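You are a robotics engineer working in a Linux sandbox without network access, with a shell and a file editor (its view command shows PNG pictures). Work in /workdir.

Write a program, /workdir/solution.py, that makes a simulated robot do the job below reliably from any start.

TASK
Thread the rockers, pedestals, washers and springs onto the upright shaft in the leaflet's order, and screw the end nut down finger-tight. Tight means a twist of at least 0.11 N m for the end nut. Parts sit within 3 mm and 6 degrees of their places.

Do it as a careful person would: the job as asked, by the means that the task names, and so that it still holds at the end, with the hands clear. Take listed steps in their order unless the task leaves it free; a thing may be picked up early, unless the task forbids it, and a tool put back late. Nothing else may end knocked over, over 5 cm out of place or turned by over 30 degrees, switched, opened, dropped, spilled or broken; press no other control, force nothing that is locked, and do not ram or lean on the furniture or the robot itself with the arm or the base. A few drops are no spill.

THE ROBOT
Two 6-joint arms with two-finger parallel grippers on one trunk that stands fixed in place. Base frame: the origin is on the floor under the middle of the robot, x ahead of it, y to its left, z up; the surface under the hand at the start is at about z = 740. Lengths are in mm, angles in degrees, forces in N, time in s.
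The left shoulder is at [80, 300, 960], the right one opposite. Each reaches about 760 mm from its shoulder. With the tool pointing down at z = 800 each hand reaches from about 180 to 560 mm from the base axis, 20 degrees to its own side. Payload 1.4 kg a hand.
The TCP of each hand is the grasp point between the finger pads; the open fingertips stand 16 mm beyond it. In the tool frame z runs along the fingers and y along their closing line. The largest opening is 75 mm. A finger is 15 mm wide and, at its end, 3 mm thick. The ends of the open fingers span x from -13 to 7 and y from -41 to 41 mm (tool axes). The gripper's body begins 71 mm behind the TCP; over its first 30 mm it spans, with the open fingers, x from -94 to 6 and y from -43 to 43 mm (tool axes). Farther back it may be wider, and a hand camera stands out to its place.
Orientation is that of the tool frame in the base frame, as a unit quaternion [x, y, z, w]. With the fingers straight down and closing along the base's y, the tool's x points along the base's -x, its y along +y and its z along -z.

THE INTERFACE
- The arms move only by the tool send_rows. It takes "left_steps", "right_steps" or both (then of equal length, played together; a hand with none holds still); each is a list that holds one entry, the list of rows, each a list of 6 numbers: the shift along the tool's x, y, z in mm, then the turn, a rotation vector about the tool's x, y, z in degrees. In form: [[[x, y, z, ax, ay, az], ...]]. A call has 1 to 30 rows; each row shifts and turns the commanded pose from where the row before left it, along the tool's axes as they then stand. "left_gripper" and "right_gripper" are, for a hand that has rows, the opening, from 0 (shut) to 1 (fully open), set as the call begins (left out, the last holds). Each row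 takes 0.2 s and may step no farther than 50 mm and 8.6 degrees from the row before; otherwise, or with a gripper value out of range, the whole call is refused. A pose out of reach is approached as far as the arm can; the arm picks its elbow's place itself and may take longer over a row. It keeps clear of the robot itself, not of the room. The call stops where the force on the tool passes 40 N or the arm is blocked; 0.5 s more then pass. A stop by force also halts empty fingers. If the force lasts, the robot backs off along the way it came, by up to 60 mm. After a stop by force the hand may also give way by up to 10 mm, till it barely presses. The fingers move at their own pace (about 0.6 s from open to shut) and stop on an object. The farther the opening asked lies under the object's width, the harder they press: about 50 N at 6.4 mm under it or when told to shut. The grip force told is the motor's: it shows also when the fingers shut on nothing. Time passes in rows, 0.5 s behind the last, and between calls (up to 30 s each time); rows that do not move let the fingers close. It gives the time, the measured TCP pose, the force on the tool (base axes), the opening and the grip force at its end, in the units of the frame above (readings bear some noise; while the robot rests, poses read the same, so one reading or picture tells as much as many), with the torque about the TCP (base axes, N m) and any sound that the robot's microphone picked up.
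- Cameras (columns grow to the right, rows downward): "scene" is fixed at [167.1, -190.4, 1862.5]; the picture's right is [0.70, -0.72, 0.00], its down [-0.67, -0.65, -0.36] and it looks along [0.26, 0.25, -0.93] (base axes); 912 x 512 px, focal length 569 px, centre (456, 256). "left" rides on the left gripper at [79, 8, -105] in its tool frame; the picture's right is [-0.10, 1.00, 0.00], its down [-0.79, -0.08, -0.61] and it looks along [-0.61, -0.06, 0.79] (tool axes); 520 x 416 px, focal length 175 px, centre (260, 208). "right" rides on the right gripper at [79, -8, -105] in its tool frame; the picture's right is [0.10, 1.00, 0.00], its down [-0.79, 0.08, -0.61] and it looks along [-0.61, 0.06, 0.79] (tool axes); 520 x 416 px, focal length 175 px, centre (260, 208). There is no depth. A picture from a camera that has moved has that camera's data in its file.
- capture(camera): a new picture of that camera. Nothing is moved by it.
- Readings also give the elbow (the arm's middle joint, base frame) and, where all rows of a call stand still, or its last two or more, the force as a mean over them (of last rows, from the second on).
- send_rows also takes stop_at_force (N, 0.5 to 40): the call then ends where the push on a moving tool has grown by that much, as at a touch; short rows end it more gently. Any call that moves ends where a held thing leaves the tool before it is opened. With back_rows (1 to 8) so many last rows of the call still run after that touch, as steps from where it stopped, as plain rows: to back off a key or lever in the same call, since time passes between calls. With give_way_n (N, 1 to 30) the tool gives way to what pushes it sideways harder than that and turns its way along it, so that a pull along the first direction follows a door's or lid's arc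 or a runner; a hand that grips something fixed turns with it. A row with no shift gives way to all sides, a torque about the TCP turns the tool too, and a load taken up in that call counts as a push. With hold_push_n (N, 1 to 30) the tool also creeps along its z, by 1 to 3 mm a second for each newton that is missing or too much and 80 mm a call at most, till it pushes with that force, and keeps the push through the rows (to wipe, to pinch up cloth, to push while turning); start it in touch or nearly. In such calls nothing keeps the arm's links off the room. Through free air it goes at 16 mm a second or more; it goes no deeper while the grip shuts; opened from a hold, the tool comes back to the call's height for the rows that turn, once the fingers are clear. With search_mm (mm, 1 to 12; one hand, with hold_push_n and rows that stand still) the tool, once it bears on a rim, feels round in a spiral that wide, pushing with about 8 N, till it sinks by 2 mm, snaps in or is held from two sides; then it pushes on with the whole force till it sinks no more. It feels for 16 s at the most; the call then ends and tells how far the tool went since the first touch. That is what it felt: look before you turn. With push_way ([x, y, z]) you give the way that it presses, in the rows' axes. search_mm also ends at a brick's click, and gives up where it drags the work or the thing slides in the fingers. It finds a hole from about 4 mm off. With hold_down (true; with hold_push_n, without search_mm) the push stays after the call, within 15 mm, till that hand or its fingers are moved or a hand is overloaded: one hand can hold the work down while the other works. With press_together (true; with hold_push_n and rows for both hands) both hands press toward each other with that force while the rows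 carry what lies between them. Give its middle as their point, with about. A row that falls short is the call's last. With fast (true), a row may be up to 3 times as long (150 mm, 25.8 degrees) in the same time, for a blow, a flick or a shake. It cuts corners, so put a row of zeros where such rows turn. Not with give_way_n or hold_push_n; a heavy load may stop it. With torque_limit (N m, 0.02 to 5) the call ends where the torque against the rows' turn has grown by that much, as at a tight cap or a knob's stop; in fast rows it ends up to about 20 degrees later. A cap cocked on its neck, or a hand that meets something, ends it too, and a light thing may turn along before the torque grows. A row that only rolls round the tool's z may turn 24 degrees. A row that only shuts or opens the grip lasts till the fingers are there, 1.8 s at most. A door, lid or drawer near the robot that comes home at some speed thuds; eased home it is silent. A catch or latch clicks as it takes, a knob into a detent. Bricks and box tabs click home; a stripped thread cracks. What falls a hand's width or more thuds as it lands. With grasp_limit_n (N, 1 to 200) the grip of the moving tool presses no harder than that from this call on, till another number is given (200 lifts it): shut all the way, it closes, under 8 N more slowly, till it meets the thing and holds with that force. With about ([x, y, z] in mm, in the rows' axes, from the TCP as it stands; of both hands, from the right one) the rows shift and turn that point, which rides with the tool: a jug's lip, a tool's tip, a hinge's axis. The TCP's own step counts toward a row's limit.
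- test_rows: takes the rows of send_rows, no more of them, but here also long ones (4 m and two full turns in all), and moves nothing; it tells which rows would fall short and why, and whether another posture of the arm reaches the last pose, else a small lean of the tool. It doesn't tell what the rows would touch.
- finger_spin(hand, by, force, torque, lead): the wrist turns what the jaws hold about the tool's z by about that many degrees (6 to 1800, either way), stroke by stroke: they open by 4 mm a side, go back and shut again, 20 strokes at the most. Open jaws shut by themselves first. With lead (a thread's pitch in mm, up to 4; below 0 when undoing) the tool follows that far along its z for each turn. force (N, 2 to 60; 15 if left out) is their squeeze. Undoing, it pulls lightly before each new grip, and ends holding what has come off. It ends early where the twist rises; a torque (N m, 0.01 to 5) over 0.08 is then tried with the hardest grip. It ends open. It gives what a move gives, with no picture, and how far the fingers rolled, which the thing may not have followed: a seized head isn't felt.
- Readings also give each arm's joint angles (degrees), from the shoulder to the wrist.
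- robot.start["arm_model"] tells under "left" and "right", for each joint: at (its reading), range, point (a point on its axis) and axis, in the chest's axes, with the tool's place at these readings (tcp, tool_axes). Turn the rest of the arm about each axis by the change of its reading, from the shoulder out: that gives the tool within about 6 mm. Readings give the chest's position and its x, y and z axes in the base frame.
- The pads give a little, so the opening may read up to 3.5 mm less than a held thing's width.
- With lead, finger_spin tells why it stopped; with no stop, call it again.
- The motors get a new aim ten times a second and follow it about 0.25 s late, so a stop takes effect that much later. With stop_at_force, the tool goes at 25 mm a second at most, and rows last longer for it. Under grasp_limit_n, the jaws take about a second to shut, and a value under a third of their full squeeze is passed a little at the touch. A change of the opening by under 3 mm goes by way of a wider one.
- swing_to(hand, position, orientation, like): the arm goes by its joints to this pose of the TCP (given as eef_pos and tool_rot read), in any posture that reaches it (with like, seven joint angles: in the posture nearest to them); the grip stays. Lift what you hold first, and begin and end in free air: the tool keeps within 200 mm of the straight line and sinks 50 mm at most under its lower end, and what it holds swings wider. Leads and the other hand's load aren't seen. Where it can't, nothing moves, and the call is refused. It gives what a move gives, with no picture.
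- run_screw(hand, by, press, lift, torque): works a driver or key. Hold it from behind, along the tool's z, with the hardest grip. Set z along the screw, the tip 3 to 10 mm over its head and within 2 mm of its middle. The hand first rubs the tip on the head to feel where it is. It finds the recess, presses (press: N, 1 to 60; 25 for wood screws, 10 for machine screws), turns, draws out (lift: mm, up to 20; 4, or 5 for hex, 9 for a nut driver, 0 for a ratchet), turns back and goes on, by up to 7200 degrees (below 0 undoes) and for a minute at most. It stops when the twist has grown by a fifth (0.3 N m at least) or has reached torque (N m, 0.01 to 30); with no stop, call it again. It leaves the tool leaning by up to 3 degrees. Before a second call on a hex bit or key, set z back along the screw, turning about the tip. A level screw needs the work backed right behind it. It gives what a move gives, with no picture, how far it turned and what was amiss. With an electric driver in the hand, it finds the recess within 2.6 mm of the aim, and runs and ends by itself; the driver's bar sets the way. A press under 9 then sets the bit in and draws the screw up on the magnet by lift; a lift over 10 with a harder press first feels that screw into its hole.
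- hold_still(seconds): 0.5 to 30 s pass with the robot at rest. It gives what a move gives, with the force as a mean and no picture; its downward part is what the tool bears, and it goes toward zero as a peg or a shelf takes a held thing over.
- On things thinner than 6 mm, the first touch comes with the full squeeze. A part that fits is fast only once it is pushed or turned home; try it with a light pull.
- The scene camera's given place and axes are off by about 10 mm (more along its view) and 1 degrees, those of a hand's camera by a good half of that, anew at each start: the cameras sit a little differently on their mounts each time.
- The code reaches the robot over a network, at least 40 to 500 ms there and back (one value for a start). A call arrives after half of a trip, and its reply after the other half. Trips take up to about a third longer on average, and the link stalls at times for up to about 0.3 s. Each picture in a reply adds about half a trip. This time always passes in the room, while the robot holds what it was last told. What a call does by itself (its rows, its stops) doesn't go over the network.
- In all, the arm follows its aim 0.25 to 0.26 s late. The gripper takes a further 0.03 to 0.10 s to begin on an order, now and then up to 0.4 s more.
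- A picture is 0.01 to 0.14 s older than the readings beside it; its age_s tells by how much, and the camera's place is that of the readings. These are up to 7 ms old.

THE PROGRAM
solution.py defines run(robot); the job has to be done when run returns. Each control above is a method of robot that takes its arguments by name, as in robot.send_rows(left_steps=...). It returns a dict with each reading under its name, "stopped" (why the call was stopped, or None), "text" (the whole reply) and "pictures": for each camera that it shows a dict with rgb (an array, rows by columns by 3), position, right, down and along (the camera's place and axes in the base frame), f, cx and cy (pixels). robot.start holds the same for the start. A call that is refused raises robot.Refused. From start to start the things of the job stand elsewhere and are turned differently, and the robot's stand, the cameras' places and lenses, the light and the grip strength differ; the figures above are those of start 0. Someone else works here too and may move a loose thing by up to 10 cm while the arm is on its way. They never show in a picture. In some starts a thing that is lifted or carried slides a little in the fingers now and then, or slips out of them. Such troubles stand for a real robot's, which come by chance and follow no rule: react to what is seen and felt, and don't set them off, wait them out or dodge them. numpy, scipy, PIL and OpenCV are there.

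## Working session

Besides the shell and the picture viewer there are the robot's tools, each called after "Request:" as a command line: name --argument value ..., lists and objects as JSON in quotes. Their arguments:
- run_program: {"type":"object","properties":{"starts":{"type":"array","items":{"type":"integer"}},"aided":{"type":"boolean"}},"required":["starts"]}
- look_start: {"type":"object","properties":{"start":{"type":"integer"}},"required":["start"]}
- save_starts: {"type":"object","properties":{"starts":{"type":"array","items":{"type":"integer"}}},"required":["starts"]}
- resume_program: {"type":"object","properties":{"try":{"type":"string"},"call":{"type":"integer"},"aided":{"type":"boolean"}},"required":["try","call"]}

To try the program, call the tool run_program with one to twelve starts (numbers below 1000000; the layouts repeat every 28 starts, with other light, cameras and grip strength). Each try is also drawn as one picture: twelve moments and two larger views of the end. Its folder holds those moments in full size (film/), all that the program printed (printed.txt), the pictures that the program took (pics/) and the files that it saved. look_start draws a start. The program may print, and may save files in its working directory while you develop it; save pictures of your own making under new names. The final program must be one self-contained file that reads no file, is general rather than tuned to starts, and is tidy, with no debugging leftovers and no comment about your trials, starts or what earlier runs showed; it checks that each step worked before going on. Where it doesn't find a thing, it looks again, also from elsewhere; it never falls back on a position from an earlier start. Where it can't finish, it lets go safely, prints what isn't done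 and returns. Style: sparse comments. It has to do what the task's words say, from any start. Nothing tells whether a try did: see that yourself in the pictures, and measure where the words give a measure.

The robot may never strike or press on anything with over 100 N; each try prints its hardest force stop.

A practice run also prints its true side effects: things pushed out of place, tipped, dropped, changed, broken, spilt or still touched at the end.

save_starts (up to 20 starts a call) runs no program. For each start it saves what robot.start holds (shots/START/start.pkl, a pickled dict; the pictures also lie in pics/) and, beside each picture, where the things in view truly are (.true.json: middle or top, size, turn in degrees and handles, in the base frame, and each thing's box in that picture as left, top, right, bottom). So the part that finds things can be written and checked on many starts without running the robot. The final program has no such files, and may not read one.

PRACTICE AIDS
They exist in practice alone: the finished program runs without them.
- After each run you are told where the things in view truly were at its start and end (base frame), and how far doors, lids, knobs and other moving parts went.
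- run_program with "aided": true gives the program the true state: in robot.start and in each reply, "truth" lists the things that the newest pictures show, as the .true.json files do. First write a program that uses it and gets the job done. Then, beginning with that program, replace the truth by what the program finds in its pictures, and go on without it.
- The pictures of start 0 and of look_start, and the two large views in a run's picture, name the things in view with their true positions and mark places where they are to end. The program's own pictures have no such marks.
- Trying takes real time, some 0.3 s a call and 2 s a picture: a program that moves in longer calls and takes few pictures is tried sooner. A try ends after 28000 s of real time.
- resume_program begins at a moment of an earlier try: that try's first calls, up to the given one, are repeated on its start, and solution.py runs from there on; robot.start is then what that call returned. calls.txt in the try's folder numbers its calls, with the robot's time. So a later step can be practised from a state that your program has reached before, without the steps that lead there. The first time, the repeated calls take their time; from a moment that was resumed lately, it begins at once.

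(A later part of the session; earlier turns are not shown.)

View /workdir/runs/003_start1/pics/000_scene.png

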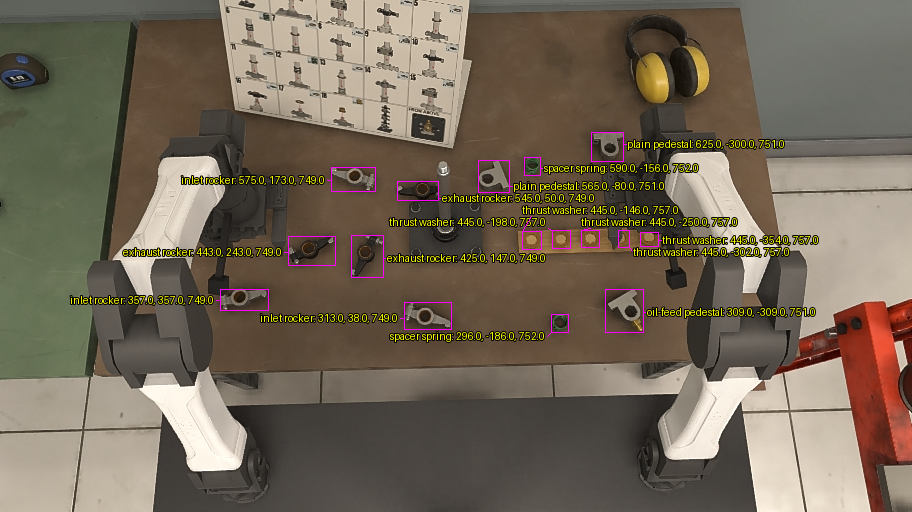

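```bash
cd /workdir; python3 -c "
import json, collections, pickle, numpy as np
for i in range(28):
    T={}
    for c in ['scene','left','right']:
        for t in json.load(open(f'shots/{i}/pics/000_{c}.true.json'))['things']:
            T[(t['name'],tuple(t['centre']))]=t
    print(i,' '.join(f\"{t['name'][:2]}({t['centre'][0]:.0f},{t['centre'][1]:.0f})\" + (f\"[{t['yaw']:.0f}]\" if t['name'][:2]=='th' else '') for t in sorted(T.values(),key=lambda t:(t['name'],t['centre'][1])) ))
"
```

```text
0 ex(339,-117) ex(306,105) ex(326,259) in(551,191) in(414,194) in(454,347) oi(742,-176) pl(641,-80) pl(602,56) sp(477,-404) sp(525,-310) th(445,-304)[-90] th(445,-252)[-90] th(445,-200)[-90] th(445,-148)[-90] th(445,-96)[-90]
1 ex(545,50) ex(425,147) ex(443,243) in(313,38) in(575,173) in(357,357) oi(309,-309) pl(625,-300) pl(565,-80) sp(296,-186) sp(590,-156) th(445,-354)[-90] th(445,-302)[-90] th(445,-250)[-90] th(445,-198)[-90] th(445,-146)[-90]
2 ex(316,162) ex(433,242) ex(388,402) in(539,254) in(556,380) in(373,521) oi(564,-113) pl(292,-198) pl(639,15) sp(299,-294) sp(316,-17) th(445,-254)[-90] th(445,-202)[-90] th(445,-150)[-90] th(445,-98)[-90] th(445,-46)[-90]
3 ex(627,136) ex(711,156) ex(505,418) in(410,5) in(396,157) in(497,264) oi(728,-177) pl(477,-371) pl(459,-102) sp(627,-275) sp(486,129) th(545,-354)[-90] th(545,-302)[-90] th(546,-249)[-96] th(545,-198)[-90] th(545,-146)[-90]
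4 ex(356,60) ex(598,230) ex(509,245) in(425,174) in(343,284) in(508,366) oi(412,-31) pl(367,-274) pl(635,33) sp(669,-269) sp(646,-78) th(495,-354)[-90] th(495,-302)[-90] th(495,-250)[-90] th(496,-198)[-91] th(495,-146)[-90]
5 ex(653,-209) ex(386,202) ex(558,271) in(464,-153) in(585,92) in(489,153) oi(644,-447) pl(661,-310) pl(417,-279) sp(371,-348) sp(425,-37) th(545,-404)[-90] th(545,-352)[-90] th(545,-300)[-90] th(545,-248)[-90] th(545,-196)[-90]
6 ex(591,251) ex(344,299) ex(450,445) in(385,173) in(456,312) in(618,457) oi(351,44) pl(416,-184) pl(704,149) sp(407,-265) sp(344,109) th(495,-254)[-90] th(495,-202)[-90] th(495,-150)[-90] th(495,-98)[-90] th(495,-46)[-90]
7 ex(480,199) ex(352,322) ex(340,454) in(346,-64) in(296,137) in(320,224) oi(500,-393) pl(773,-188) pl(567,-78) sp(602,109) sp(382,145) th(445,-304)[-90] th(445,-252)[-90] th(445,-200)[-90] th(445,-148)[-90] th(445,-96)[-90]
8 ex(439,84) ex(565,105) ex(527,246) in(292,94) in(337,208) in(425,235) oi(713,-278) pl(573,-456) pl(336,-208) sp(345,-45) sp(583,-44) th(445,-404)[-90] th(445,-352)[-90] th(446,-300)[-84] th(445,-248)[-90] th(445,-196)[-90]
9 ex(417,-26) ex(404,139) ex(514,330) in(323,71) in(631,180) in(520,217) oi(395,-146) pl(635,-334) pl(650,-213) sp(554,-145) sp(409,54) th(495,-354)[-90] th(495,-302)[-90] th(495,-250)[-90] th(495,-198)[-90] th(495,-146)[-90]
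10 ex(352,-45) ex(591,15) ex(579,242) in(369,120) in(270,180) in(365,219) oi(643,-211) pl(637,-339) pl(589,-76) sp(374,-186) sp(274,10) th(445,-354)[-90] th(445,-302)[-90] th(445,-250)[-90] th(445,-198)[-90] th(445,-146)[-90]
11 ex(444,144) ex(319,202) ex(339,319) in(345,-8) in(351,87) in(529,287) oi(332,-175) pl(359,-307) pl(552,-96) sp(533,-215) sp(275,-42) th(445,-354)[-90] th(445,-302)[-90] th(445,-250)[-90] th(445,-198)[-90] th(445,-146)[-90]
12 ex(343,-134) ex(562,70) ex(342,249) in(374,-14) in(304,103) in(461,274) oi(612,-130) pl(440,-503) pl(571,-242) sp(487,76) sp(404,77) th(445,-404)[-90] th(445,-352)[-90] th(445,-300)[-90] th(445,-248)[-90] th(445,-196)[-90]
13 ex(425,280) ex(349,290) ex(646,374) in(390,159) in(582,242) in(496,381) oi(516,-380) pl(585,-169) pl(366,-55) sp(668,-168) sp(642,-5) th(495,-254)[-90] th(495,-202)[-90] th(495,-150)[-90] th(495,-98)[-90] th(495,-46)[-90]
14 ex(572,13) ex(354,256) ex(401,422) in(348,28) in(478,209) in(487,296) oi(664,-226) pl(363,-272) pl(292,-121) sp(391,-350) sp(496,-45) th(445,-304)[-90] th(445,-252)[-90] th(445,-200)[-90] th(445,-148)[-90] th(445,-96)[-90]
15 ex(580,-127) ex(536,238) ex(406,359) in(375,228) in(524,334) in(497,450) oi(346,-27) pl(600,-253) pl(348,70) sp(503,-222) sp(583,80) th(445,-304)[-90] th(445,-252)[-90] th(445,-200)[-90] th(445,-148)[-90] th(445,-96)[-90]
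16 ex(605,188) ex(332,223) ex(598,413) in(494,-28) in(397,8) in(493,235) oi(626,116) pl(521,-437) pl(634,-75) sp(414,-208) sp(324,-23) th(495,-304)[-90] th(495,-252)[-90] th(495,-200)[-90] th(495,-148)[-90] th(495,-96)[-90]
17 ex(404,5) ex(421,359) ex(427,475) in(450,177) in(367,189) in(564,234) oi(695,7) pl(588,-230) pl(632,-78) sp(629,119) sp(405,285) th(494,-254)[-90] th(495,-202)[-90] th(495,-150)[-90] th(495,-98)[-90] th(495,-46)[-100]
18 ex(381,352) ex(629,401) ex(520,413) in(358,-25) in(311,122) in(397,461) oi(632,95) pl(600,-169) pl(268,-10) sp(639,-37) sp(516,-7) th(445,-204)[-90] th(445,-152)[-90] th(445,-100)[-90] th(445,-48)[-90] th(445,4)[-90]
19 ex(472,168) ex(347,287) ex(418,412) in(342,107) in(616,142) in(608,270) oi(349,-145) pl(409,-237) pl(623,-103) sp(438,-427) sp(436,-114) th(495,-354)[-90] th(495,-302)[-90] th(495,-250)[-90] th(496,-197)[-93] th(495,-146)[-90]
20 ex(465,209) ex(351,286) ex(464,400) in(644,-35) in(588,150) in(464,297) oi(345,14) pl(402,-362) pl(414,-181) sp(592,-84) sp(367,121) th(495,-354)[-90] th(495,-302)[-90] th(495,-250)[-90] th(495,-198)[-90] th(495,-146)[-90]
21 ex(370,-161) ex(425,81) ex(373,192) in(316,94) in(492,219) in(358,298) oi(549,-435) pl(529,-168) pl(647,-51) sp(654,-369) sp(362,-361) th(445,-404)[-90] th(445,-352)[-90] th(445,-300)[-90] th(445,-248)[-90] th(445,-196)[-90]
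22 ex(411,212) ex(491,315) ex(390,445) in(349,-105) in(607,149) in(358,330) oi(672,-42) pl(649,-313) pl(313,93) sp(549,-402) sp(710,-156) th(445,-304)[-90] th(445,-252)[-90] th(445,-200)[-90] th(445,-148)[-90] th(445,-96)[-90]
23 ex(592,166) ex(307,266) ex(333,390) in(361,129) in(474,298) in(448,407) oi(617,-21) pl(355,-346) pl(323,-189) sp(604,-117) sp(293,3) th(445,-354)[-90] th(445,-302)[-90] th(445,-250)[-90] th(445,-198)[-90] th(445,-146)[-90]
24 ex(442,-6) ex(488,94) ex(513,197) in(608,-1) in(378,91) in(386,199) oi(643,-448) pl(376,-376) pl(621,-208) sp(722,-220) sp(349,-131) th(495,-454)[-90] th(495,-402)[-90] th(495,-350)[-90] th(495,-298)[-90] th(495,-246)[-90]
25 ex(411,358) ex(317,408) ex(451,483) in(343,46) in(420,79) in(416,190) oi(642,-97) pl(691,-197) pl(639,158) sp(415,-333) sp(426,-24) th(495,-254)[-90] th(495,-202)[-90] th(495,-150)[-90] th(495,-98)[-90] th(495,-46)[-79]
26 ex(375,-144) ex(477,241) ex(389,250) in(570,140) in(328,149) in(344,352) oi(309,-329) pl(648,-103) pl(633,19) sp(545,-87) sp(351,96) th(445,-304)[-90] th(445,-252)[-90] th(445,-200)[-90] th(445,-148)[-90] th(445,-96)[-90]
27 ex(349,23) ex(438,156) ex(433,412) in(444,50) in(574,149) in(510,320) oi(694,-156) pl(468,-114) pl(678,-34) sp(725,-396) sp(442,-33) th(545,-354)[-90] th(545,-302)[-90] th(545,-250)[-90] th(545,-198)[-90] th(545,-146)[-90]
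```

```bash
mkdir -p /workdir/dev; cd /workdir; cat > dev/base0.py <<'EOF'
import numpy as np, cv2, pickle, json, time
from scipy.spatial.transform import Rotation as Rot

def Rz(a): return Rot.from_euler('z', a, degrees=True).as_matrix()
def Ry(a): return Rot.from_euler('y', a, degrees=True).as_matrix()
def Rx(a): return Rot.from_euler('x', a, degrees=True).as_matrix()
DOWN = np.diag([-1., 1., -1.])
def pose(r, h): return np.array(r[h+'_eef_pos']), Rot.from_quat(r[h+'_tool_rot']).as_matrix()
def rows_between(p0, R0, p1, R1, step=30, turn=7):
    rv = Rot.from_matrix(R0.T @ R1).as_rotvec(degrees=True)
    n = max(1, int(np.ceil(max(np.linalg.norm(p1-p0)/step, np.linalg.norm(rv)/turn))))
    rows = []; R = R0
    for i in range(n):
        rows.append([float(v) for v in list(R.T @ (p1-p0)/n) + list(rv/n)])
        R = R @ Rot.from_rotvec(rv/n, degrees=True).as_matrix()
    return rows
class Bot:
    def __init__(s, robot):
        s.r = robot; s.last = robot.start; s.log = []
    def go(s, h, p, R, grip=None, **kw):
        p0, R0 = pose(s.last, h)
        rows = rows_between(p0, R0, np.array(p, float), R)
        for i in range(0, len(rows), 30):
            a = {h+'_steps': [rows[i:i+30]]}
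            if grip is not None: a[h+'_gripper'] = grip
            s.last = s.r.send_rows(**a, **kw)
        p2, R2 = pose(s.last, h)
        print('go', h, np.round(p), 'err', np.round(p2-p, 1), np.round(Rot.from_matrix(R2 @ R.T).as_rotvec(degrees=True), 1), s.last['stopped'], list(s.last['pictures']), s.last[h+'_joint angles'])
        return s.last
    def cap(s, c):
        r = s.r.capture(camera=c); s.log.append(r); return r
    def save(s): pickle.dump(s.log, open('log.pkl', 'wb'))
EOF
cat dev/base0.py > solution.py; cat >> solution.py <<'EOF'
def run(robot):
    b = Bot(robot)
    print([m for m in dir(robot) if not m.startswith('_')])
    print(robot.start.keys())
    print(robot.start.get('truth'))
    r = b.go('left', [400, 300, 1000], DOWN)
    print(r['text'], r.keys())
    r = b.cap('left'); print(r['text'], r.keys())
    b.go('left', [560, 250, 960], DOWN @ Ry(-15)); b.cap('left')
    b.go('left', [640, 250, 920], DOWN @ Ry(-15)); b.cap('left'); b.cap('scene')
    b.go('left', [640, 180, 880], DOWN @ Ry(-15)); b.cap('left')
    b.go('right', [400, -300, 1000], DOWN); b.cap('right')
    b.cap('scene')
    b.save()
EOF
```

```text
(no output)
```

Request:
run_program --starts '[1]' --aided true

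```text
start 1: the program ran to its end; ended at 8 s after 12 calls; force stops 0; side effects: none; picture: runs/004_start1/film.png
truly, at the start (base frame, mm): inlet rocker middle [313.0, 38.0, 749.0], turned -106.0 degrees; plain pedestal middle [625.0, -300.0, 751.0], turned 93.0 degrees; exhaust rocker middle [545.0, 50.0, 749.0], turned 92.0 degrees; thrust washer middle [445.0, -354.0, 757.0], turned -90.0 degrees; spacer spring middle [590.0, -156.0, 752.0], turned -126.0 degrees; thrust washer middle [445.0, -302.0, 757.0], turned -90.0 degrees; inlet rocker middle [357.0, 357.0, 749.0], turned -77.0 degrees; oil-feed pedestal middle [309.0, -309.0, 751.0], turned 119.0 degrees; exhaust rocker middle [425.0, 147.0, 749.0], turned 155.0 degrees; thrust washer middle [445.0, -250.0, 757.0], turned -90.0 degrees; spacer spring middle [296.0, -186.0, 752.0], turned -39.0 degrees; thrust washer middle [445.0, -198.0, 757.0], turned -90.0 degrees; inlet rocker middle [575.0, 173.0, 749.0], turned 75.0 degrees; plain pedestal middle [565.0, -80.0, 751.0], turned 18.0 degrees; exhaust rocker middle [443.0, 243.0, 749.0], turned -63.0 degrees; thrust washer middle [445.0, -146.0, 757.0], turned -90.0 degrees
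truly, at the end (base frame, mm): inlet rocker middle [313.0, 38.0, 749.0], turned -106.0 degrees; plain pedestal middle [625.0, -300.0, 751.0], turned 93.0 degrees; exhaust rocker middle [545.0, 50.0, 749.0], turned 92.0 degrees; thrust washer middle [445.0, -354.0, 757.0], turned -90.0 degrees; spacer spring middle [590.0, -156.0, 752.0], turned -126.0 degrees; thrust washer middle [445.0, -302.0, 757.0], turned -90.0 degrees; inlet rocker middle [357.0, 357.0, 749.0], turned -77.0 degrees; oil-feed pedestal middle [309.0, -309.0, 751.0], turned 119.0 degrees; exhaust rocker middle [425.0, 147.0, 749.0], turned 155.0 degrees; thrust washer middle [445.0, -250.0, 757.0], turned -90.0 degrees; spacer spring middle [296.0, -186.0, 752.0], turned -39.0 degrees; thrust washer middle [445.0, -198.0, 757.0], turned -90.0 degrees; inlet rocker middle [575.0, 173.0, 749.0], turned 75.0 degrees; plain pedestal middle [565.0, -80.0, 751.0], turned 18.0 degrees; exhaust rocker middle [443.0, 243.0, 749.0], turned -63.0 degrees; thrust washer middle [445.0, -146.0, 757.0], turned -90.0 degrees
.0, 2.0], 'yaw': -90.0, 'tilt': 0, 'foot_top_z': [756.0, 758.0]}, {'name': 'inlet rocker', 'centre': [575.0, 173.0, 749.0], 'size': [82.0, 34.0, 18.0], 'yaw': 75.0, 'tilt': 0, 'foot_top_z': [740.0, 758.0]}, {'name': 'plain pedestal', 'centre': [565.0, -80.0, 751.0], 'size': [54.0, 47.0, 22.0], 'yaw': 18.0, 'tilt': 0, 'foot_top_z': [740.0, 762.0]}, {'name': 'exhaust rocker', 'centre': [443.0, 243.0, 749.0], 'size': [82.0, 34.0, 18.0], 'yaw': -63.0, 'tilt': 0, 'foot_top_z': [740.0, 758.0]}, {'name': 'thrust washer', 'centre': [445.0, -146.0, 757.0], 'size': [32.0, 32.0, 2.0], 'yaw': -90.0, 'tilt': 0, 'foot_top_z': [756.0, 758.0]}]
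go left [ 400  300 1000] err [-0.6 -1.   1.9] [ 0.3 -0.2 -0.1] None [] [0.3, 25.7, 0.0, 68.0, 86.2, 90.3, 0.2]
clock: 1.4
left_eef_pos: [399.4, 299.0, 1001.9]
left_tool_rot: [0.001, 1.0, 0.003, 0.002]
left_contact_force: [-6.1, -0.2, -3.9]
left_wrist_torque: [0.0, -0.06, 0.05]
left_gripper_width: 75.2
left_gripper_force: 0.1
left_joint angles: [0.3, 25.7, 0.0, 68.0, 86.2, 90.3, 0.2]
left_elbow: [194.9, 297.9, 1199.7]
right_eef_pos: [395.7, -299.0, 882.5]
right_tool_rot: [0.0, 1.0, 0.006, -0.006]
right_contact_force: [0.3, -0.6, 0.1]
right_wrist_torque: [-0.01, -0.01, -0.01]
right_gripper_width: 74.9
right_gripper_force: 0.1
right_joint angles: [-0.2, 27.3, 0.0, 93.2, 60.2, 89.3, -0.2]
right_elbow: [199.8, -301.0, 1196.7]
left joints allow a turn about the tool's z of: [120.0, -120.0]
chest position: [0.0, -0.1, 959.9]
chest axes: [[1.0, 0.0, 0.0], [0.0, 1.0, 0.0], [0.0, 0.0, 1.0]] dict_keys(['stopped', 'text', 'clock', 'left_eef_pos', 'left_tool_rot', 'left_contact_force', 'left_wrist_torque', 'left_gripper_width', 'left_gripper_force', 'left_joint angles', 'left_elbow', 'right_eef_pos', 'right_tool_rot', 'right_contact_force', 'right_wrist_torque', 'right_gripper_width', 'right_gripper_force', 'right_joint angles', 'right_elbow', "left joints allow a turn about the tool's z of", 'chest position', 'chest axes', 'truth', 'pictures'])
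taken dict_keys(['stopped', 'text', 'taken', 'truth', 'pictures'])
go left [560 250 960] err [-9.6  6.  -0.2] [-0.7  0.5  0. ] None [] [4.9, 59.7, 0.0, 18.1, 87.8, 90.6, 4.9]
go left [640 250 920] err [-87.3   5.8  38.8] [-0.3  0.1 -0. ] None [] [5.0, 60.3, 0.0, 17.3, 87.6, 90.9, 5.0]
go left [640 180 880] err [-83.2  72.5  73. ] [-0.5 -0.1 -0.1] None [] [5.3, 61.7, 0.0, 15.9, 87.3, 91.0, 5.2]
go right [ 400 -300 1000] err [-1.3 -1.1  3.2] [0.3 0.2 0. ] None [] [-0.3, 26.0, 0.0, 67.3, 86.9, 89.6, -0.3]
```

```bash
cd /workdir; ls -R runs/004_start1 | head -60; head -c 600 runs/004_start1/printed.txt; cat runs/004_start1/calls.txt | cut -c1-200
```

```text
runs/004_start1:
calls.txt
film
film.png
log.pkl
pics
printed.txt
solution.py

runs/004_start1/film:
00_0s.png
01_0s.png
02_5s.png
03_5s.png
04_5s.png
05_5s.png
06_8s.png
07_8s.png
08_8s.png
09_8s.png
10_8s.png
11_8s.png

runs/004_start1/pics:
000_left.json
000_left.png
000_right.json
000_right.png
000_scene.json
000_scene.png
002_left.json
002_left.png
004_left.json
004_left.png
006_left.json
006_left.png
007_scene.json
007_scene.png
009_left.json
009_left.png
011_right.json
011_right.png
012_scene.json
012_scene.png
['Refused', 'start']
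dict_keys(['stopped', 'text', 'clock', 'left_eef_pos', 'left_tool_rot', 'left_contact_force', 'left_wrist_torque', 'left_gripper_width', 'left_gripper_force', 'left_joint angles', 'left_elbow', 'right_eef_pos', 'right_tool_rot', 'right_contact_force', 'right_wrist_torque', 'right_gripper_width', 'right_gripper_force', 'right_joint angles', 'right_elbow', 'chest position', 'chest axes', 'truth', 'pictures', 'arm_model'])
[{'name': 'inlet rocker', 'centre': [313.0, 38.0, 749.0], 'size': [82.0, 34.0, 18.0], 'yaw': -106.0, 'tilt': 0, 'foot_top_z': [740.0, 758.0]}, {'name': 'pl1 1.4 s send_rows
2 1.6 s capture
3 3.5 s send_rows
4 3.6 s capture
5 4.5 s send_rows
6 4.6 s capture
7 4.8 s capture
8 5.7 s send_rows
9 5.8 s capture
10 7.3 s send_rows
11 7.4 s capture
12 7.6 s capture
```

View /workdir/runs/004_start1/film.png

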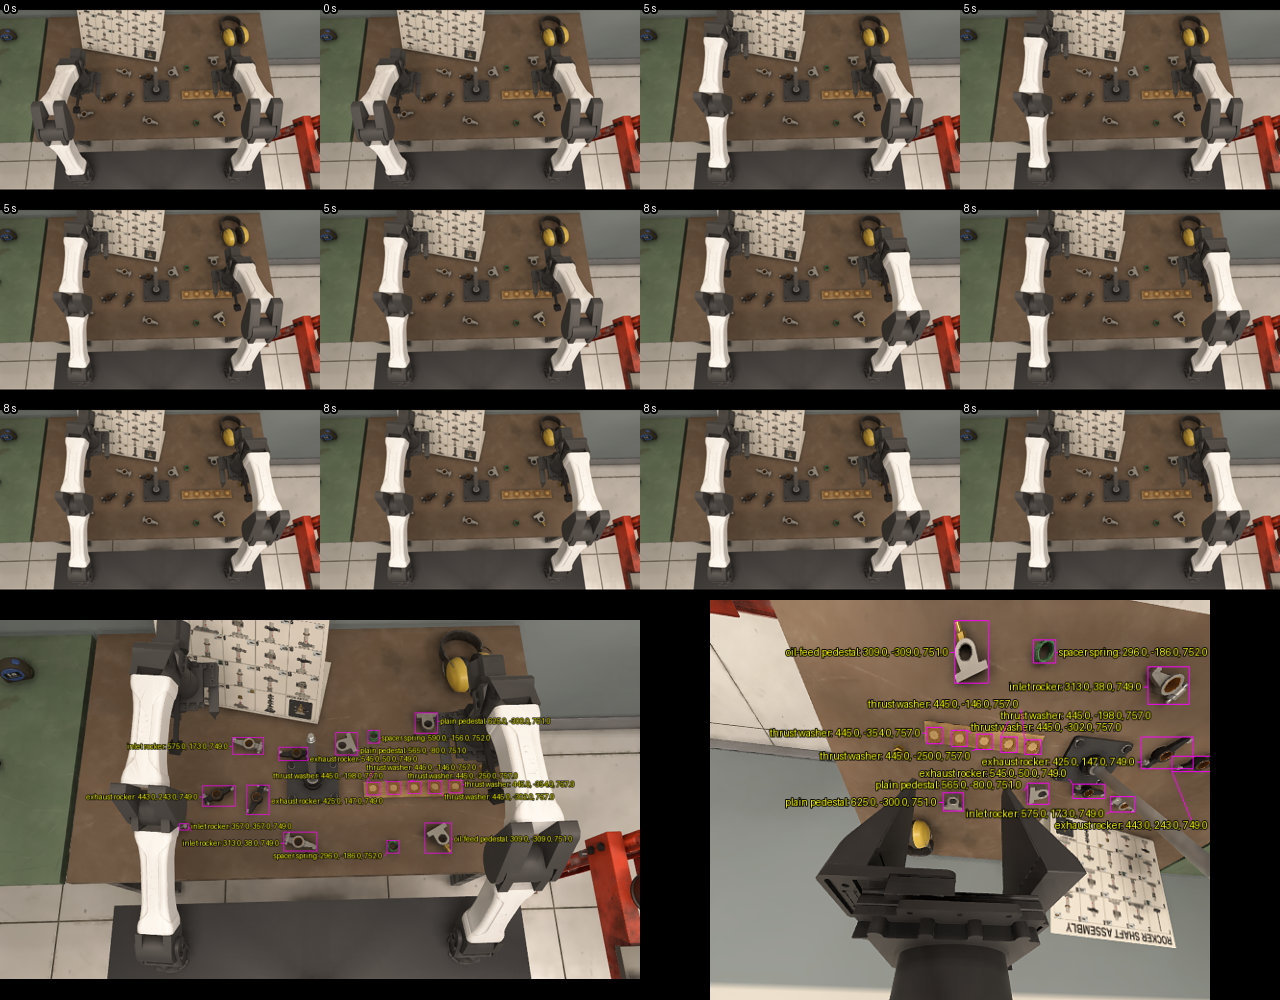

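```bash
cd /workdir; cat > dev/kin.py <<'EOF'
import numpy as np
from scipy.spatial.transform import Rotation as Rot
from scipy.optimize import least_squares
def axrot(a, deg):
    t=np.radians(deg); K=np.array([[0,-a[2],a[1]],[a[2],0,-a[0]],[-a[1],a[0],0]])
    return np.eye(3)+np.sin(t)*K+(1-np.cos(t))*K@K
class Kin:
    def __init__(s, start, h):
        m = start['arm_model'][h]
        s.idx=[0,1,3,4,5,6]
        s.at=np.array(m['at'])[s.idx]; s.rng=np.array(m['range'])[s.idx]
        c=np.array(start['chest position'])
        s.pt=np.array(m['point'])[s.idx]+c; s.ax=np.array(m['axis'])[s.idx]; s.ax/=np.linalg.norm(s.ax,axis=1)[:,None]
        s.tcp=np.array(m['tcp'])+c; u,_,v=np.linalg.svd(np.array(m['tool_axes']).T); s.R=u@v
    def fk(s,q,full=False):
        R=np.eye(3); t=np.zeros(3); P=[];A=[]
        for i in range(6):
            P.append(R@s.pt[i]+t); A.append(R@s.ax[i])
            Q=axrot(s.ax[i],q[i]-s.at[i]); t=R@(s.pt[i]-Q@s.pt[i])+t; R=R@Q
        if full: return R@s.tcp+t, R@s.R, np.array(P), np.array(A)
        return R@s.tcp+t, R@s.R
    def ik(s,p,R,q0=None):
        q=np.array(s.at if q0 is None else q0,float)
        for it in range(60):
            pp,RR,P,A=s.fk(q,True)
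            e=np.r_[p-pp, 200*Rot.from_matrix(R@RR.T).as_rotvec()]
            if np.abs(e).max()<0.02: return q,True
            J=np.vstack([np.cross(A,pp-P).T,200*A.T])
            dq=np.degrees(np.linalg.solve(J.T@J+25*np.eye(6),J.T@e))
            q=q+dq*min(1,20/np.abs(dq).max())
            q[2]=max(q[2],0.0)
        return q,False
    def margin(s,q): return np.minimum(q-s.rng[:,0],s.rng[:,1]-q)
EOF
cat > /tmp/t.py <<'EOF'
import sys; sys.path.insert(0,'/workdir/dev')
from kin import *; from base0 import *
st=pickle.load(open('/workdir/shots/1/start.pkl','rb'))
K=Kin(st,'left')
print(K.fk([4.9, 59.7, 18.1, 87.8, 90.6, 4.9]))
for x,y in [(445,0),(545,0),(445,150),(445,-50),(545,-50)]:
    az=np.degrees(np.arctan2(y-300,x-60))
    for z in [780,900,1000,1040]:
        out=[]
        for tilt in [-30,-15,0,15,30,45,60,75,90]:
            R=Rz(az)@Ry(-tilt)@DOWN
            q,ok=K.ik(np.array([x,y,z]),R)
            out.append(f"{tilt}:{'%.0f/%.0f'%(q[2],q[3]) if ok else 'X'}")
        print(x,y,z,' '.join(out))
EOF
python3 /tmp/t.py
```

```text
(array([549.96575492, 255.90896047, 959.86548868]), array([[-9.68620654e-01,  7.48440369e-05,  2.48543805e-01],
       [-2.69565032e-03,  9.99937974e-01, -1.08065537e-02],
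       [-2.48529198e-01, -1.11374383e-02, -9.68560373e-01]]))
445 0 780 -30:X -15:X 0:20/80 15:71/40 30:96/11 45:114/-17 60:127/-47 75:134/-78 90:132/-106
445 0 900 -30:X -15:X 0:X 15:54/63 30:84/34 45:106/7 60:123/-21 75:136/-52 90:141/-84
445 0 1000 -30:X -15:X 0:X 15:X 30:62/57 45:89/29 60:110/2 75:126/-27 90:138/-58
445 0 1040 -30:X -15:X 0:X 15:X 30:47/68 45:80/38 60:102/11 75:120/-17 90:134/-47
545 0 780 -30:X -15:X 0:X 15:X 30:62/28 45:88/-4 60:104/-34 75:112/-62 90:112/-88
545 0 900 -30:X -15:X 0:X 15:X 30:44/51 45:79/17 60:100/-13 75:114/-42 90:120/-72
545 0 1000 -30:X -15:X 0:X 15:X 30:X 45:59/39 60:87/7 75:105/-22 90:117/-52
545 0 1040 -30:X -15:X 0:X 15:X 30:X 45:44/50 60:79/16 75:100/-14 90:113/-43
445 150 780 -30:X -15:43/81 0:76/52 15:99/27 30:119/1 45:135/-27 60:146/-59 75:151/-94 90:147/-125
445 150 900 -30:X -15:X 0:61/74 15:86/50 30:107/27 45:125/3 60:141/-25 75:153/-58 90:159/-97
445 150 1000 -30:X -15:X 0:X 15:63/73 30:88/49 45:108/26 60:126/2 75:142/-26 90:154/-59
445 150 1040 -30:X -15:X 0:X 15:47/85 30:77/59 45:99/35 60:118/11 75:135/-15 90:149/-45
445 -50 780 -30:X -15:X 0:X 15:54/48 30:84/17 45:105/-12 60:119/-42 75:126/-72 90:125/-99
445 -50 900 -30:X -15:X 0:X 15:23/77 30:72/39 45:96/10 60:115/-18 75:127/-48 90:133/-79
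445 -50 1000 -30:X -15:X 0:X 15:X 30:44/63 45:79/31 60:102/3 75:119/-26 90:130/-56
445 -50 1040 -30:X -15:X 0:X 15:X 30:X 45:69/41 60:94/12 75:113/-16 90:126/-46
545 -50 780 -30:X -15:X 0:X 15:X 30:44/37 45:77/2 60:95/-29 75:104/-57 90:104/-82
545 -50 900 -30:X -15:X 0:X 15:X 30:X 45:67/22 60:91/-9 75:105/-39 90:112/-67
545 -50 1000 -30:X -15:X 0:X 15:X 30:X 45:42/46 60:77/11 75:97/-20 90:109/-49
545 -50 1040 -30:X -15:X 0:X 15:X 30:X 45:X 60:68/20 75:91/-11 90:105/-41
```

```bash
cd /workdir; python3 -c "
import cv2, numpy as np
ims=[cv2.imread(f'runs/004_start1/pics/{i}.png') for i in ['002_left','009_left','011_right']]
cv2.imwrite('/tmp/a.png',np.hstack(ims))
"
```

```text
(no output)
```

View /tmp/a.png

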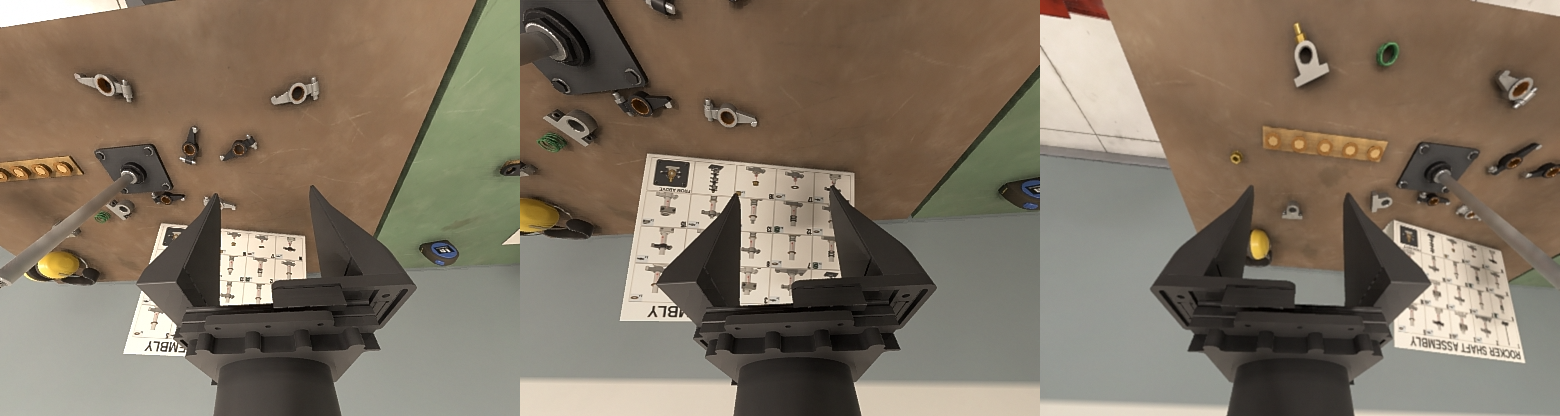

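```bash
cd /workdir; cat > dev/geo.py <<'EOF'
import numpy as np, json, cv2
def loadpic(path):
    c=json.load(open(path+'.json')); c={k:(np.array(v) if isinstance(v,list) else v) for k,v in c.items()}
    c['rgb']=cv2.imread(path+'.png')[:,:,::-1].copy(); return c
def ray(c,u,v):
    d=c['right']*(u-c['cx'])/c['f']+c['down']*(v-c['cy'])/c['f']+c['along']; return d/np.linalg.norm(d)
def onz(c,u,v,z):
    d=ray(c,u,v); return c['position']+d*(z-c['position'][2])/d[2]
def proj(c,P):
    d=np.asarray(P,float)-c['position']; z=d@c['along']
    return np.stack([c['cx']+c['f']*(d@c['right'])/z, c['cy']+c['f']*(d@c['down'])/z],-1)
def tri(rays):
    A=np.zeros((3,3));b=np.zeros(3)
    for o,d in rays:
        M=np.eye(3)-np.outer(d,d);A+=M;b+=M@o
    return np.linalg.solve(A,b)
EOF
cat > /tmp/t.py <<'EOF'
import sys; sys.path.insert(0,'/workdir/dev')
from geo import *
s=loadpic('/workdir/shots/1/pics/000_scene')
print(onz(s,232,110,740),onz(s,455,148,740),onz(s,444,232,765))
for z in [950,1000,1050]: print(onz(s,443,168,z))
print(onz(s,607,146,751),onz(s,428,316,749))
l=loadpic('/workdir/runs/004_start1/pics/009_left')
print(onz(l,127,154,740),onz(l,334,173,740))
r=loadpic('/workdir/runs/004_start1/pics/011_right')
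print(tri([(l['position'],ray(l,100,320)),(r['position'],ray(r,484,362))]))
print(onz(r,195,157,747))
EOF
python3 /tmp/t.py
```

```text
[722.97777539 408.4686868  740.        ] [632.26984886 -14.37131105 740.        ] [457.94265923   9.45683905 765.        ]
[496.5835462    7.04372468 950.        ]
[ 473.84369068    6.59748619 1000.        ]
[ 451.10383516    6.1512477  1050.        ]
[ 623.60314742 -296.29989834  751.        ] [311.46928604  40.32326007 749.        ]
[636.49261013 -11.39243095 740.        ] [731.8211735 403.3944924 740.       ]
[ 647.19448373   81.56586749 1026.78439574]
[ 474.46425945 -430.72715337  747.        ]
```

```bash
cd /workdir; cat >> /tmp/t.py <<'EOF'
B=onz(l,127,154,740);C=onz(l,334,173,740);e=(C-B)/np.linalg.norm(C-B)
d=ray(l,100,320);t=((B-l['position'])@e)/(d@e);P=l['position']+t*d;print(P,np.linalg.norm(P-B),np.linalg.norm(C-B))
EOF
python3 /tmp/t.py | tail -1
```

```text
[ 778.77157098  -44.09174757 1000.47062503] 298.5925225313952 425.60043089830066
```

```bash
cd /workdir; cat dev/base0.py > solution.py; cat >> solution.py <<'EOF'
def tool(az, tilt): return Rz(az) @ Ry(-tilt) @ DOWN
def run(robot):
    b = Bot(robot)
    B = np.array([636., -11, 740]); e = np.array([0.224, 0.975, 0]); n = np.array([0.975, -0.224, 0])
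    up = 0.5*n + 0.866*np.array([0, 0, 1.]); inn = 0.866*n - 0.5*np.array([0, 0, 1.])
    b.go('left', [480, 300, 950], tool(-13, 60))
    for s, t in [(340, 280), (340, 200), (340, 110), (210, 110), (210, 200), (210, 280), (90, 280), (90, 200), (90, 110)]:
        b.go('left', B + s*e + t*up - 45*inn, tool(-13, 60)); b.cap('left')
    b.go('left', B + 250*e + 200*up - 60*inn, tool(-13, 60))
    b.go('left', [450, 300, 1050], tool(-13, 60))
    for i in range(3):
        r = robot.send_rows(left_steps=[[[0,0,0,0,0,0]]]); print('zero', r['clock'], r['left_eef_pos'], r['left_joint angles'], r['left_contact_force'])
    for i in range(12):
        r = robot.send_rows(left_steps=[[[0,1 if i<6 else -1,0,0,0,0]]]); print('y1', r['clock'], r['left_eef_pos'], r['left_joint angles'], r['left_contact_force'])
    for i in range(12):
        r = robot.send_rows(left_steps=[[[1 if i<6 else -1,0,0,0,0,0]]]); print('x1', r['clock'], r['left_eef_pos'], r['left_joint angles'], r['left_contact_force'])
    b.last = r
    az = -37
    f = Rz(az)[:, 0]
    S = np.array([450, 6, 0.])
    b.go('left', S - 60*f + [0, 0, 1100], tool(az, 60)); b.cap('left')
    b.go('left', S + [0, 0, 1100], tool(az, 60)); b.cap('left')
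    b.go('left', S + [0, 0, 1075], tool(az, 60)); b.cap('left'); b.cap('scene')
    b.go('left', S - 50*f + [0, 0, 1100], tool(az, 60))
    b.go('left', S - 50*f + [0, 0, 1000], tool(az, 60)); b.cap('left')
    b.go('left', S - 50*f + [0, 0, 880], tool(az, 60)); b.cap('left')
    b.go('right', [445, -250, 860], tool(7, 30)); b.cap('right')
    b.go('right', [470, -250, 800], tool(7, 30)); b.cap('right')
    b.go('right', [500, -440, 800], tool(-17, 30)); b.cap('right')
    b.go('right', [350, -309, 800], tool(0, 20)); b.cap('right')
    b.go('right', [330, -186, 800], tool(20, 20)); b.cap('right')
    b.save()
EOF
```

```text
(no output)
```

Request:
run_program --starts '[1]' --aided true

```text
start 1: the program ran to its end; ended at 64 s after 70 calls; force stops 0; side effects: none; picture: runs/005_start1/film.png
truly, at the start (base frame, mm): inlet rocker middle [313.0, 38.0, 749.0], turned -106.0 degrees; plain pedestal middle [625.0, -300.0, 751.0], turned 93.0 degrees; exhaust rocker middle [545.0, 50.0, 749.0], turned 92.0 degrees; thrust washer middle [445.0, -354.0, 757.0], turned -90.0 degrees; spacer spring middle [590.0, -156.0, 752.0], turned -126.0 degrees; thrust washer middle [445.0, -302.0, 757.0], turned -90.0 degrees; inlet rocker middle [357.0, 357.0, 749.0], turned -77.0 degrees; oil-feed pedestal middle [309.0, -309.0, 751.0], turned 119.0 degrees; exhaust rocker middle [425.0, 147.0, 749.0], turned 155.0 degrees; thrust washer middle [445.0, -250.0, 757.0], turned -90.0 degrees; spacer spring middle [296.0, -186.0, 752.0], turned -39.0 degrees; thrust washer middle [445.0, -198.0, 757.0], turned -90.0 degrees; inlet rocker middle [575.0, 173.0, 749.0], turned 75.0 degrees; plain pedestal middle [565.0, -80.0, 751.0], turned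 18.0 degrees; exhaust rocker middle [443.0, 243.0, 749.0], turned -63.0 degrees; thrust washer middle [445.0, -146.0, 757.0], turned -90.0 degrees
truly, at the end (base frame, mm): inlet rocker middle [313.0, 38.0, 749.0], turned -106.0 degrees; plain pedestal middle [625.0, -300.0, 751.0], turned 93.0 degrees; exhaust rocker middle [545.0, 50.0, 749.0], turned 92.0 degrees; thrust washer middle [445.0, -354.0, 757.0], turned -90.0 degrees; spacer spring middle [590.0, -156.0, 752.0], turned -126.0 degrees; thrust washer middle [445.0, -302.0, 757.0], turned -90.0 degrees; inlet rocker middle [357.0, 357.0, 749.0], turned -77.0 degrees; oil-feed pedestal middle [309.0, -309.0, 751.0], turned 119.0 degrees; exhaust rocker middle [425.0, 147.0, 749.0], turned 155.0 degrees; thrust washer middle [445.0, -250.0, 757.0], turned -90.0 degrees; spacer spring middle [296.0, -186.0, 752.0], turned -39.0 degrees; thrust washer middle [445.0, -198.0, 757.0], turned -90.0 degrees; inlet rocker middle [575.0, 173.0, 749.0], turned 75.0 degrees; plain pedestal middle [565.0, -80.0, 751.0], turned 18.0 degrees; exhaust rocker middle [443.0, 243.0, 749.0], turned -63.0 degrees; thrust washer middle [445.0, -146.0, 757.0], turned -90.0 degrees
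8.5] [-6.9, -12.6, 0.0, 118.4, 16.0, 72.3, -10.4] [0.4, 0.3, 0.6]
y1 34.0 [453.6, 303.0, 1048.4] [-6.6, -12.7, 0.0, 118.4, 16.0, 72.5, -10.3] [0.9, 1.1, 0.4]
x1 34.9 [452.8, 303.0, 1048.9] [-6.6, -12.9, 0.0, 118.6, 16.0, 72.5, -10.3] [1.3, 0.8, 0.6]
x1 35.7 [452.2, 302.6, 1047.3] [-6.6, -12.9, 0.0, 118.8, 15.9, 72.5, -10.3] [2.0, 1.4, 0.4]
x1 36.5 [451.7, 302.7, 1046.1] [-6.6, -13.0, 0.0, 119.1, 15.8, 72.5, -10.3] [1.3, 1.4, 0.5]
x1 37.4 [451.2, 302.6, 1045.7] [-6.6, -13.1, 0.0, 119.3, 15.7, 72.5, -10.3] [0.8, 0.5, 0.9]
x1 38.2 [450.4, 302.4, 1043.7] [-6.6, -13.2, 0.0, 119.7, 15.4, 72.5, -10.3] [2.0, 0.2, 0.8]
x1 39.0 [449.6, 302.5, 1043.0] [-6.7, -13.3, 0.0, 120.0, 15.4, 72.5, -10.3] [1.5, 1.0, 1.6]
x1 39.8 [449.6, 302.2, 1043.0] [-6.6, -13.3, 0.0, 120.0, 15.4, 72.5, -10.3] [0.8, 0.2, -0.2]
x1 40.7 [449.6, 302.2, 1043.0] [-6.6, -13.3, 0.0, 120.0, 15.4, 72.5, -10.3] [0.4, 0.3, 0.0]
x1 41.5 [449.8, 301.5, 1043.4] [-6.4, -13.3, 0.0, 119.9, 15.4, 72.7, -10.3] [-1.4, 0.5, -1.5]
x1 42.3 [450.2, 301.3, 1045.0] [-6.4, -13.3, 0.0, 119.6, 15.6, 72.7, -10.3] [-0.9, 0.9, -1.3]
x1 43.2 [451.4, 301.4, 1047.8] [-6.4, -13.3, 0.0, 119.1, 15.7, 72.7, -10.3] [-1.4, 0.4, -0.7]
x1 44.0 [451.7, 301.4, 1049.0] [-6.3, -13.2, 0.0, 118.9, 15.9, 72.7, -10.2] [-4.0, 0.6, -2.7]
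go left [ 402.   42. 1100.] err [-0.8 -0.1 -1.3] [0.1 0.1 0. ] None [] [37.1, -5.9, 0.0, 101.6, 24.5, 90.1, 0.1]
go left [ 450.    6. 1100.] err [ 0.6  0.  -0.1] [0.  0.  0.1] None [] [37.0, 7.3, 0.0, 88.2, 24.6, 90.1, 0.1]
go left [ 450.    6. 1075.] err [ 1.2  0.6 -2.9] [0.2 0.3 0.3] None [] [36.9, 6.9, 0.0, 94.7, 18.7, 90.1, 0.1]
go left [ 410.   36. 1100.] err [ 0.6 -1.5  3.1] [-0.6 -0.5 -0.3] None [] [37.0, -3.9, 0.0, 99.6, 23.6, 89.8, 0.0]
go left [ 410.   36. 1000.] err [1.4 4.3 3.8] [0.3 0.2 0.2] None [] [36.4, -2.8, 0.0, 120.4, 2.8, 89.7, -0.3]
go left [410.  36. 880.] err [-1.1 -1.3 -1.6] [ 0.2 -0.1 -0. ] None [] [37.4, 12.4, 0.0, 137.2, -29.5, 90.4, 0.0]
go right [ 445 -250  860] err [-0.4  0.  -1. ] [0.2 0.3 0.2] None [] [7.3, 14.9, 0.0, 118.7, 16.7, 89.9, 0.3]
go right [ 470 -250  800] err [-2.3  2.4  2.3] [0. 0. 0.] None [] [7.4, 26.4, 0.0, 117.9, 5.7, 90.2, 0.3]
go right [ 500 -440  800] err [5.  0.4 2.2] [-0.3 -0.6 -0.1] None [] [-17.4, 35.7, 0.0, 102.6, 11.2, 90.0, -0.3]
go right [ 350 -309  800] err [-0.4 -2.9 -0.4] [ 0.1 -0.1  0.1] None [] [-2.6, 11.1, 0.0, 137.8, 11.0, 88.9, -2.5]
go right [ 330 -186  800] err [-3.8 -0.3  0. ] [0.4 0.4 0.1] None [] [23.0, 11.2, 0.0, 137.4, 11.7, 90.5, 2.9]
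```

```bash
cd /workdir; sed -n 1,28p runs/005_start1/printed.txt | cut -c1-150; ls runs/005_start1/pics | grep png | tr '\n' ' '; python3 -c "
import cv2, numpy as np, glob
fs=sorted(glob.glob('runs/005_start1/pics/*left.png'))[1:10]
ims=[cv2.imread(f)[::-1,::-1][190:,60:460] for f in fs]
ims=[cv2.resize(i,None,fx=1.6,fy=1.6,interpolation=cv2.INTER_CUBIC) for i in ims]
cv2.imwrite('/tmp/a.png',np.vstack([np.hstack([ims[0],ims[5],ims[6]]),np.hstack([ims[1],ims[4],ims[7]]),np.hstack([ims[2],ims[3],ims[8]])]))
"
```

```text
go left [480 300 950] err [0.6 0.3 0.3] [-0.1  0.4  0.1] None [] [-5.3, -1.1, 0.0, 131.4, -8.7, 74.3, -9.3]
go left [ 811.  298. 1005.] err [-70.6   2.4  -4.7] [ 0.1 -0.7 -0.2] None [] [-2.9, 66.2, 0.0, 16.4, 37.7, 76.2, -8.3]
go left [772. 307. 936.] err [-27.6  -6.1  50.1] [ 0.1 -0.2 -0.2] None [] [-2.9, 68.2, 0.0, 15.5, 37.2, 76.2, -8.3]
go left [728. 317. 858.] err [ 3.4 -4.   8.9] [-0.  -1.1  0.2] None [] [-4.2, 58.8, 0.0, 62.0, -0.9, 75.4, -8.5]
go left [699. 190. 858.] err [ -3.7  -1.  -13.9] [ 0.2  1.1 -0.4] None [] [9.1, 54.3, 0.0, 74.8, -7.8, 86.3, -2.2]
go left [743. 180. 936.] err [2.2 4.6 6.6] [-0.3 -0.3  0.1] None [] [8.8, 63.6, 0.0, 35.1, 21.0, 86.4, -1.8]
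go left [ 782.  171. 1005.] err [-31.1  10.8 -52.4] [-0.3 -0.4  0.1] None [] [9.0, 70.9, 0.0, 18.3, 30.5, 86.5, -1.8]
go left [ 755.   54. 1005.] err [ -4.4 125.4 -49.5] [-0.3 -0.5  0.3] None [] [9.3, 71.7, 0.0, 16.2, 31.5, 86.9, -1.6]
go left [716.  63. 936.] err [-3.6 -0.7 -3.1] [ 0.2  0.6 -0.2] None [] [21.5, 65.2, 0.0, 33.5, 22.2, 97.3, 4.2]
go left [672.  73. 858.] err [ 2.2 -0.4 -4.5] [0.1 0.1 0.2] None [] [22.0, 55.5, 0.0, 70.9, -6.0, 97.9, 4.6]
go left [739. 222. 943.] err [-3.3  1.5  5.5] [-0.3 -0.5  0.5] None [] [5.1, 56.8, 0.0, 46.9, 16.0, 83.5, -3.5]
go left [ 450  300 1050] err [6.8 4.1 0.1] [-0.3 -0.2 -0.3] None [] [-6.7, -12.1, 0.0, 117.9, 15.7, 72.6, -10.1]
zero 22.5 [456.9, 304.1, 1050.1] [-6.7, -12.1, 0.0, 117.9, 15.7, 72.6, -10.0] [1.9, -0.2, 0.4]
zero 23.3 [456.9, 304.1, 1050.1] [-6.7, -12.1, 0.0, 117.9, 15.7, 72.6, -10.0] [1.1, 0.0, 0.9]
zero 24.1 [456.9, 304.1, 1050.0] [-6.7, -12.1, 0.0, 117.9, 15.7, 72.6, -10.0] [1.5, 0.2, 0.2]
y1 24.9 [455.8, 304.0, 1048.8] [-6.7, -12.3, 0.0, 118.2, 15.7, 72.6, -10.0] [1.3, 0.7, 0.9]
y1 25.8 [455.1, 305.0, 1048.3] [-6.9, -12.3, 0.0, 118.2, 15.8, 72.5, -10.1] [1.9, 0.4, -0.7]
y1 26.6 [454.4, 305.9, 1048.4] [-7.1, -12.4, 0.0, 118.2, 16.0, 72.3, -10.3] [0.3, 0.6, 0.1]
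y1 27.4 [454.4, 305.8, 1048.3] [-7.1, -12.4, 0.0, 118.2, 16.0, 72.3, -10.2] [1.3, 0.0, -0.2]
y1 28.2 [454.6, 306.8, 1048.3] [-7.3, -12.4, 0.0, 118.2, 16.0, 72.2, -10.3] [0.7, -0.3, -0.6]
y1 29.1 [454.3, 307.6, 1048.4] [-7.5, -12.4, 0.0, 118.2, 16.0, 72.0, -10.5] [0.1, -0.9, -0.6]
y1 29.9 [454.6, 306.9, 1048.3] [-7.4, -12.4, 0.0, 118.2, 16.0, 72.0, -10.4] [-0.6, -0.2, 1.0]
y1 30.7 [454.5, 305.4, 1048.2] [-7.1, -12.4, 0.0, 118.2, 16.0, 72.1, -10.4] [-0.1, 0.3, 0.8]
y1 31.6 [454.3, 305.4, 1048.2] [-7.1, -12.4, 0.0, 118.2, 16.0, 72.1, -10.4] [1.0, 0.2, 0.7]
y1 32.4 [453.6, 304.5, 1048.6] [-7.0, -12.7, 0.0, 118.4, 16.0, 72.2, -10.4] [2.5, 0.6, 1.4]
y1 33.2 [453.7, 304.1, 1048.5] [-6.9, -12.6, 0.0, 118.4, 16.0, 72.3, -10.4] [0.4, 0.3, 0.6]
y1 34.0 [453.6, 303.0, 1048.4] [-6.6, -12.7, 0.0, 118.4, 16.0, 72.5, -10.3] [0.9, 1.1, 0.4]
x1 34.9 [452.8, 303.0, 1048.9] [-6.6, -12.9, 0.0, 118.6, 16.0, 72.5, -10.3] [1.3, 0.8, 0.6]
000_left.png 000_right.png 000_scene.png 004_left.png 006_left.png 008_left.png 010_left.png 013_left.png 015_left.png 017_left.png 019_left.png 022_left.png 058_left.png 060_left.png 062_left.png 063_scene.png 066_left.png 068_left.png 071_right.png 073_right.png 075_right.png 078_right.png 080_right.png 
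```

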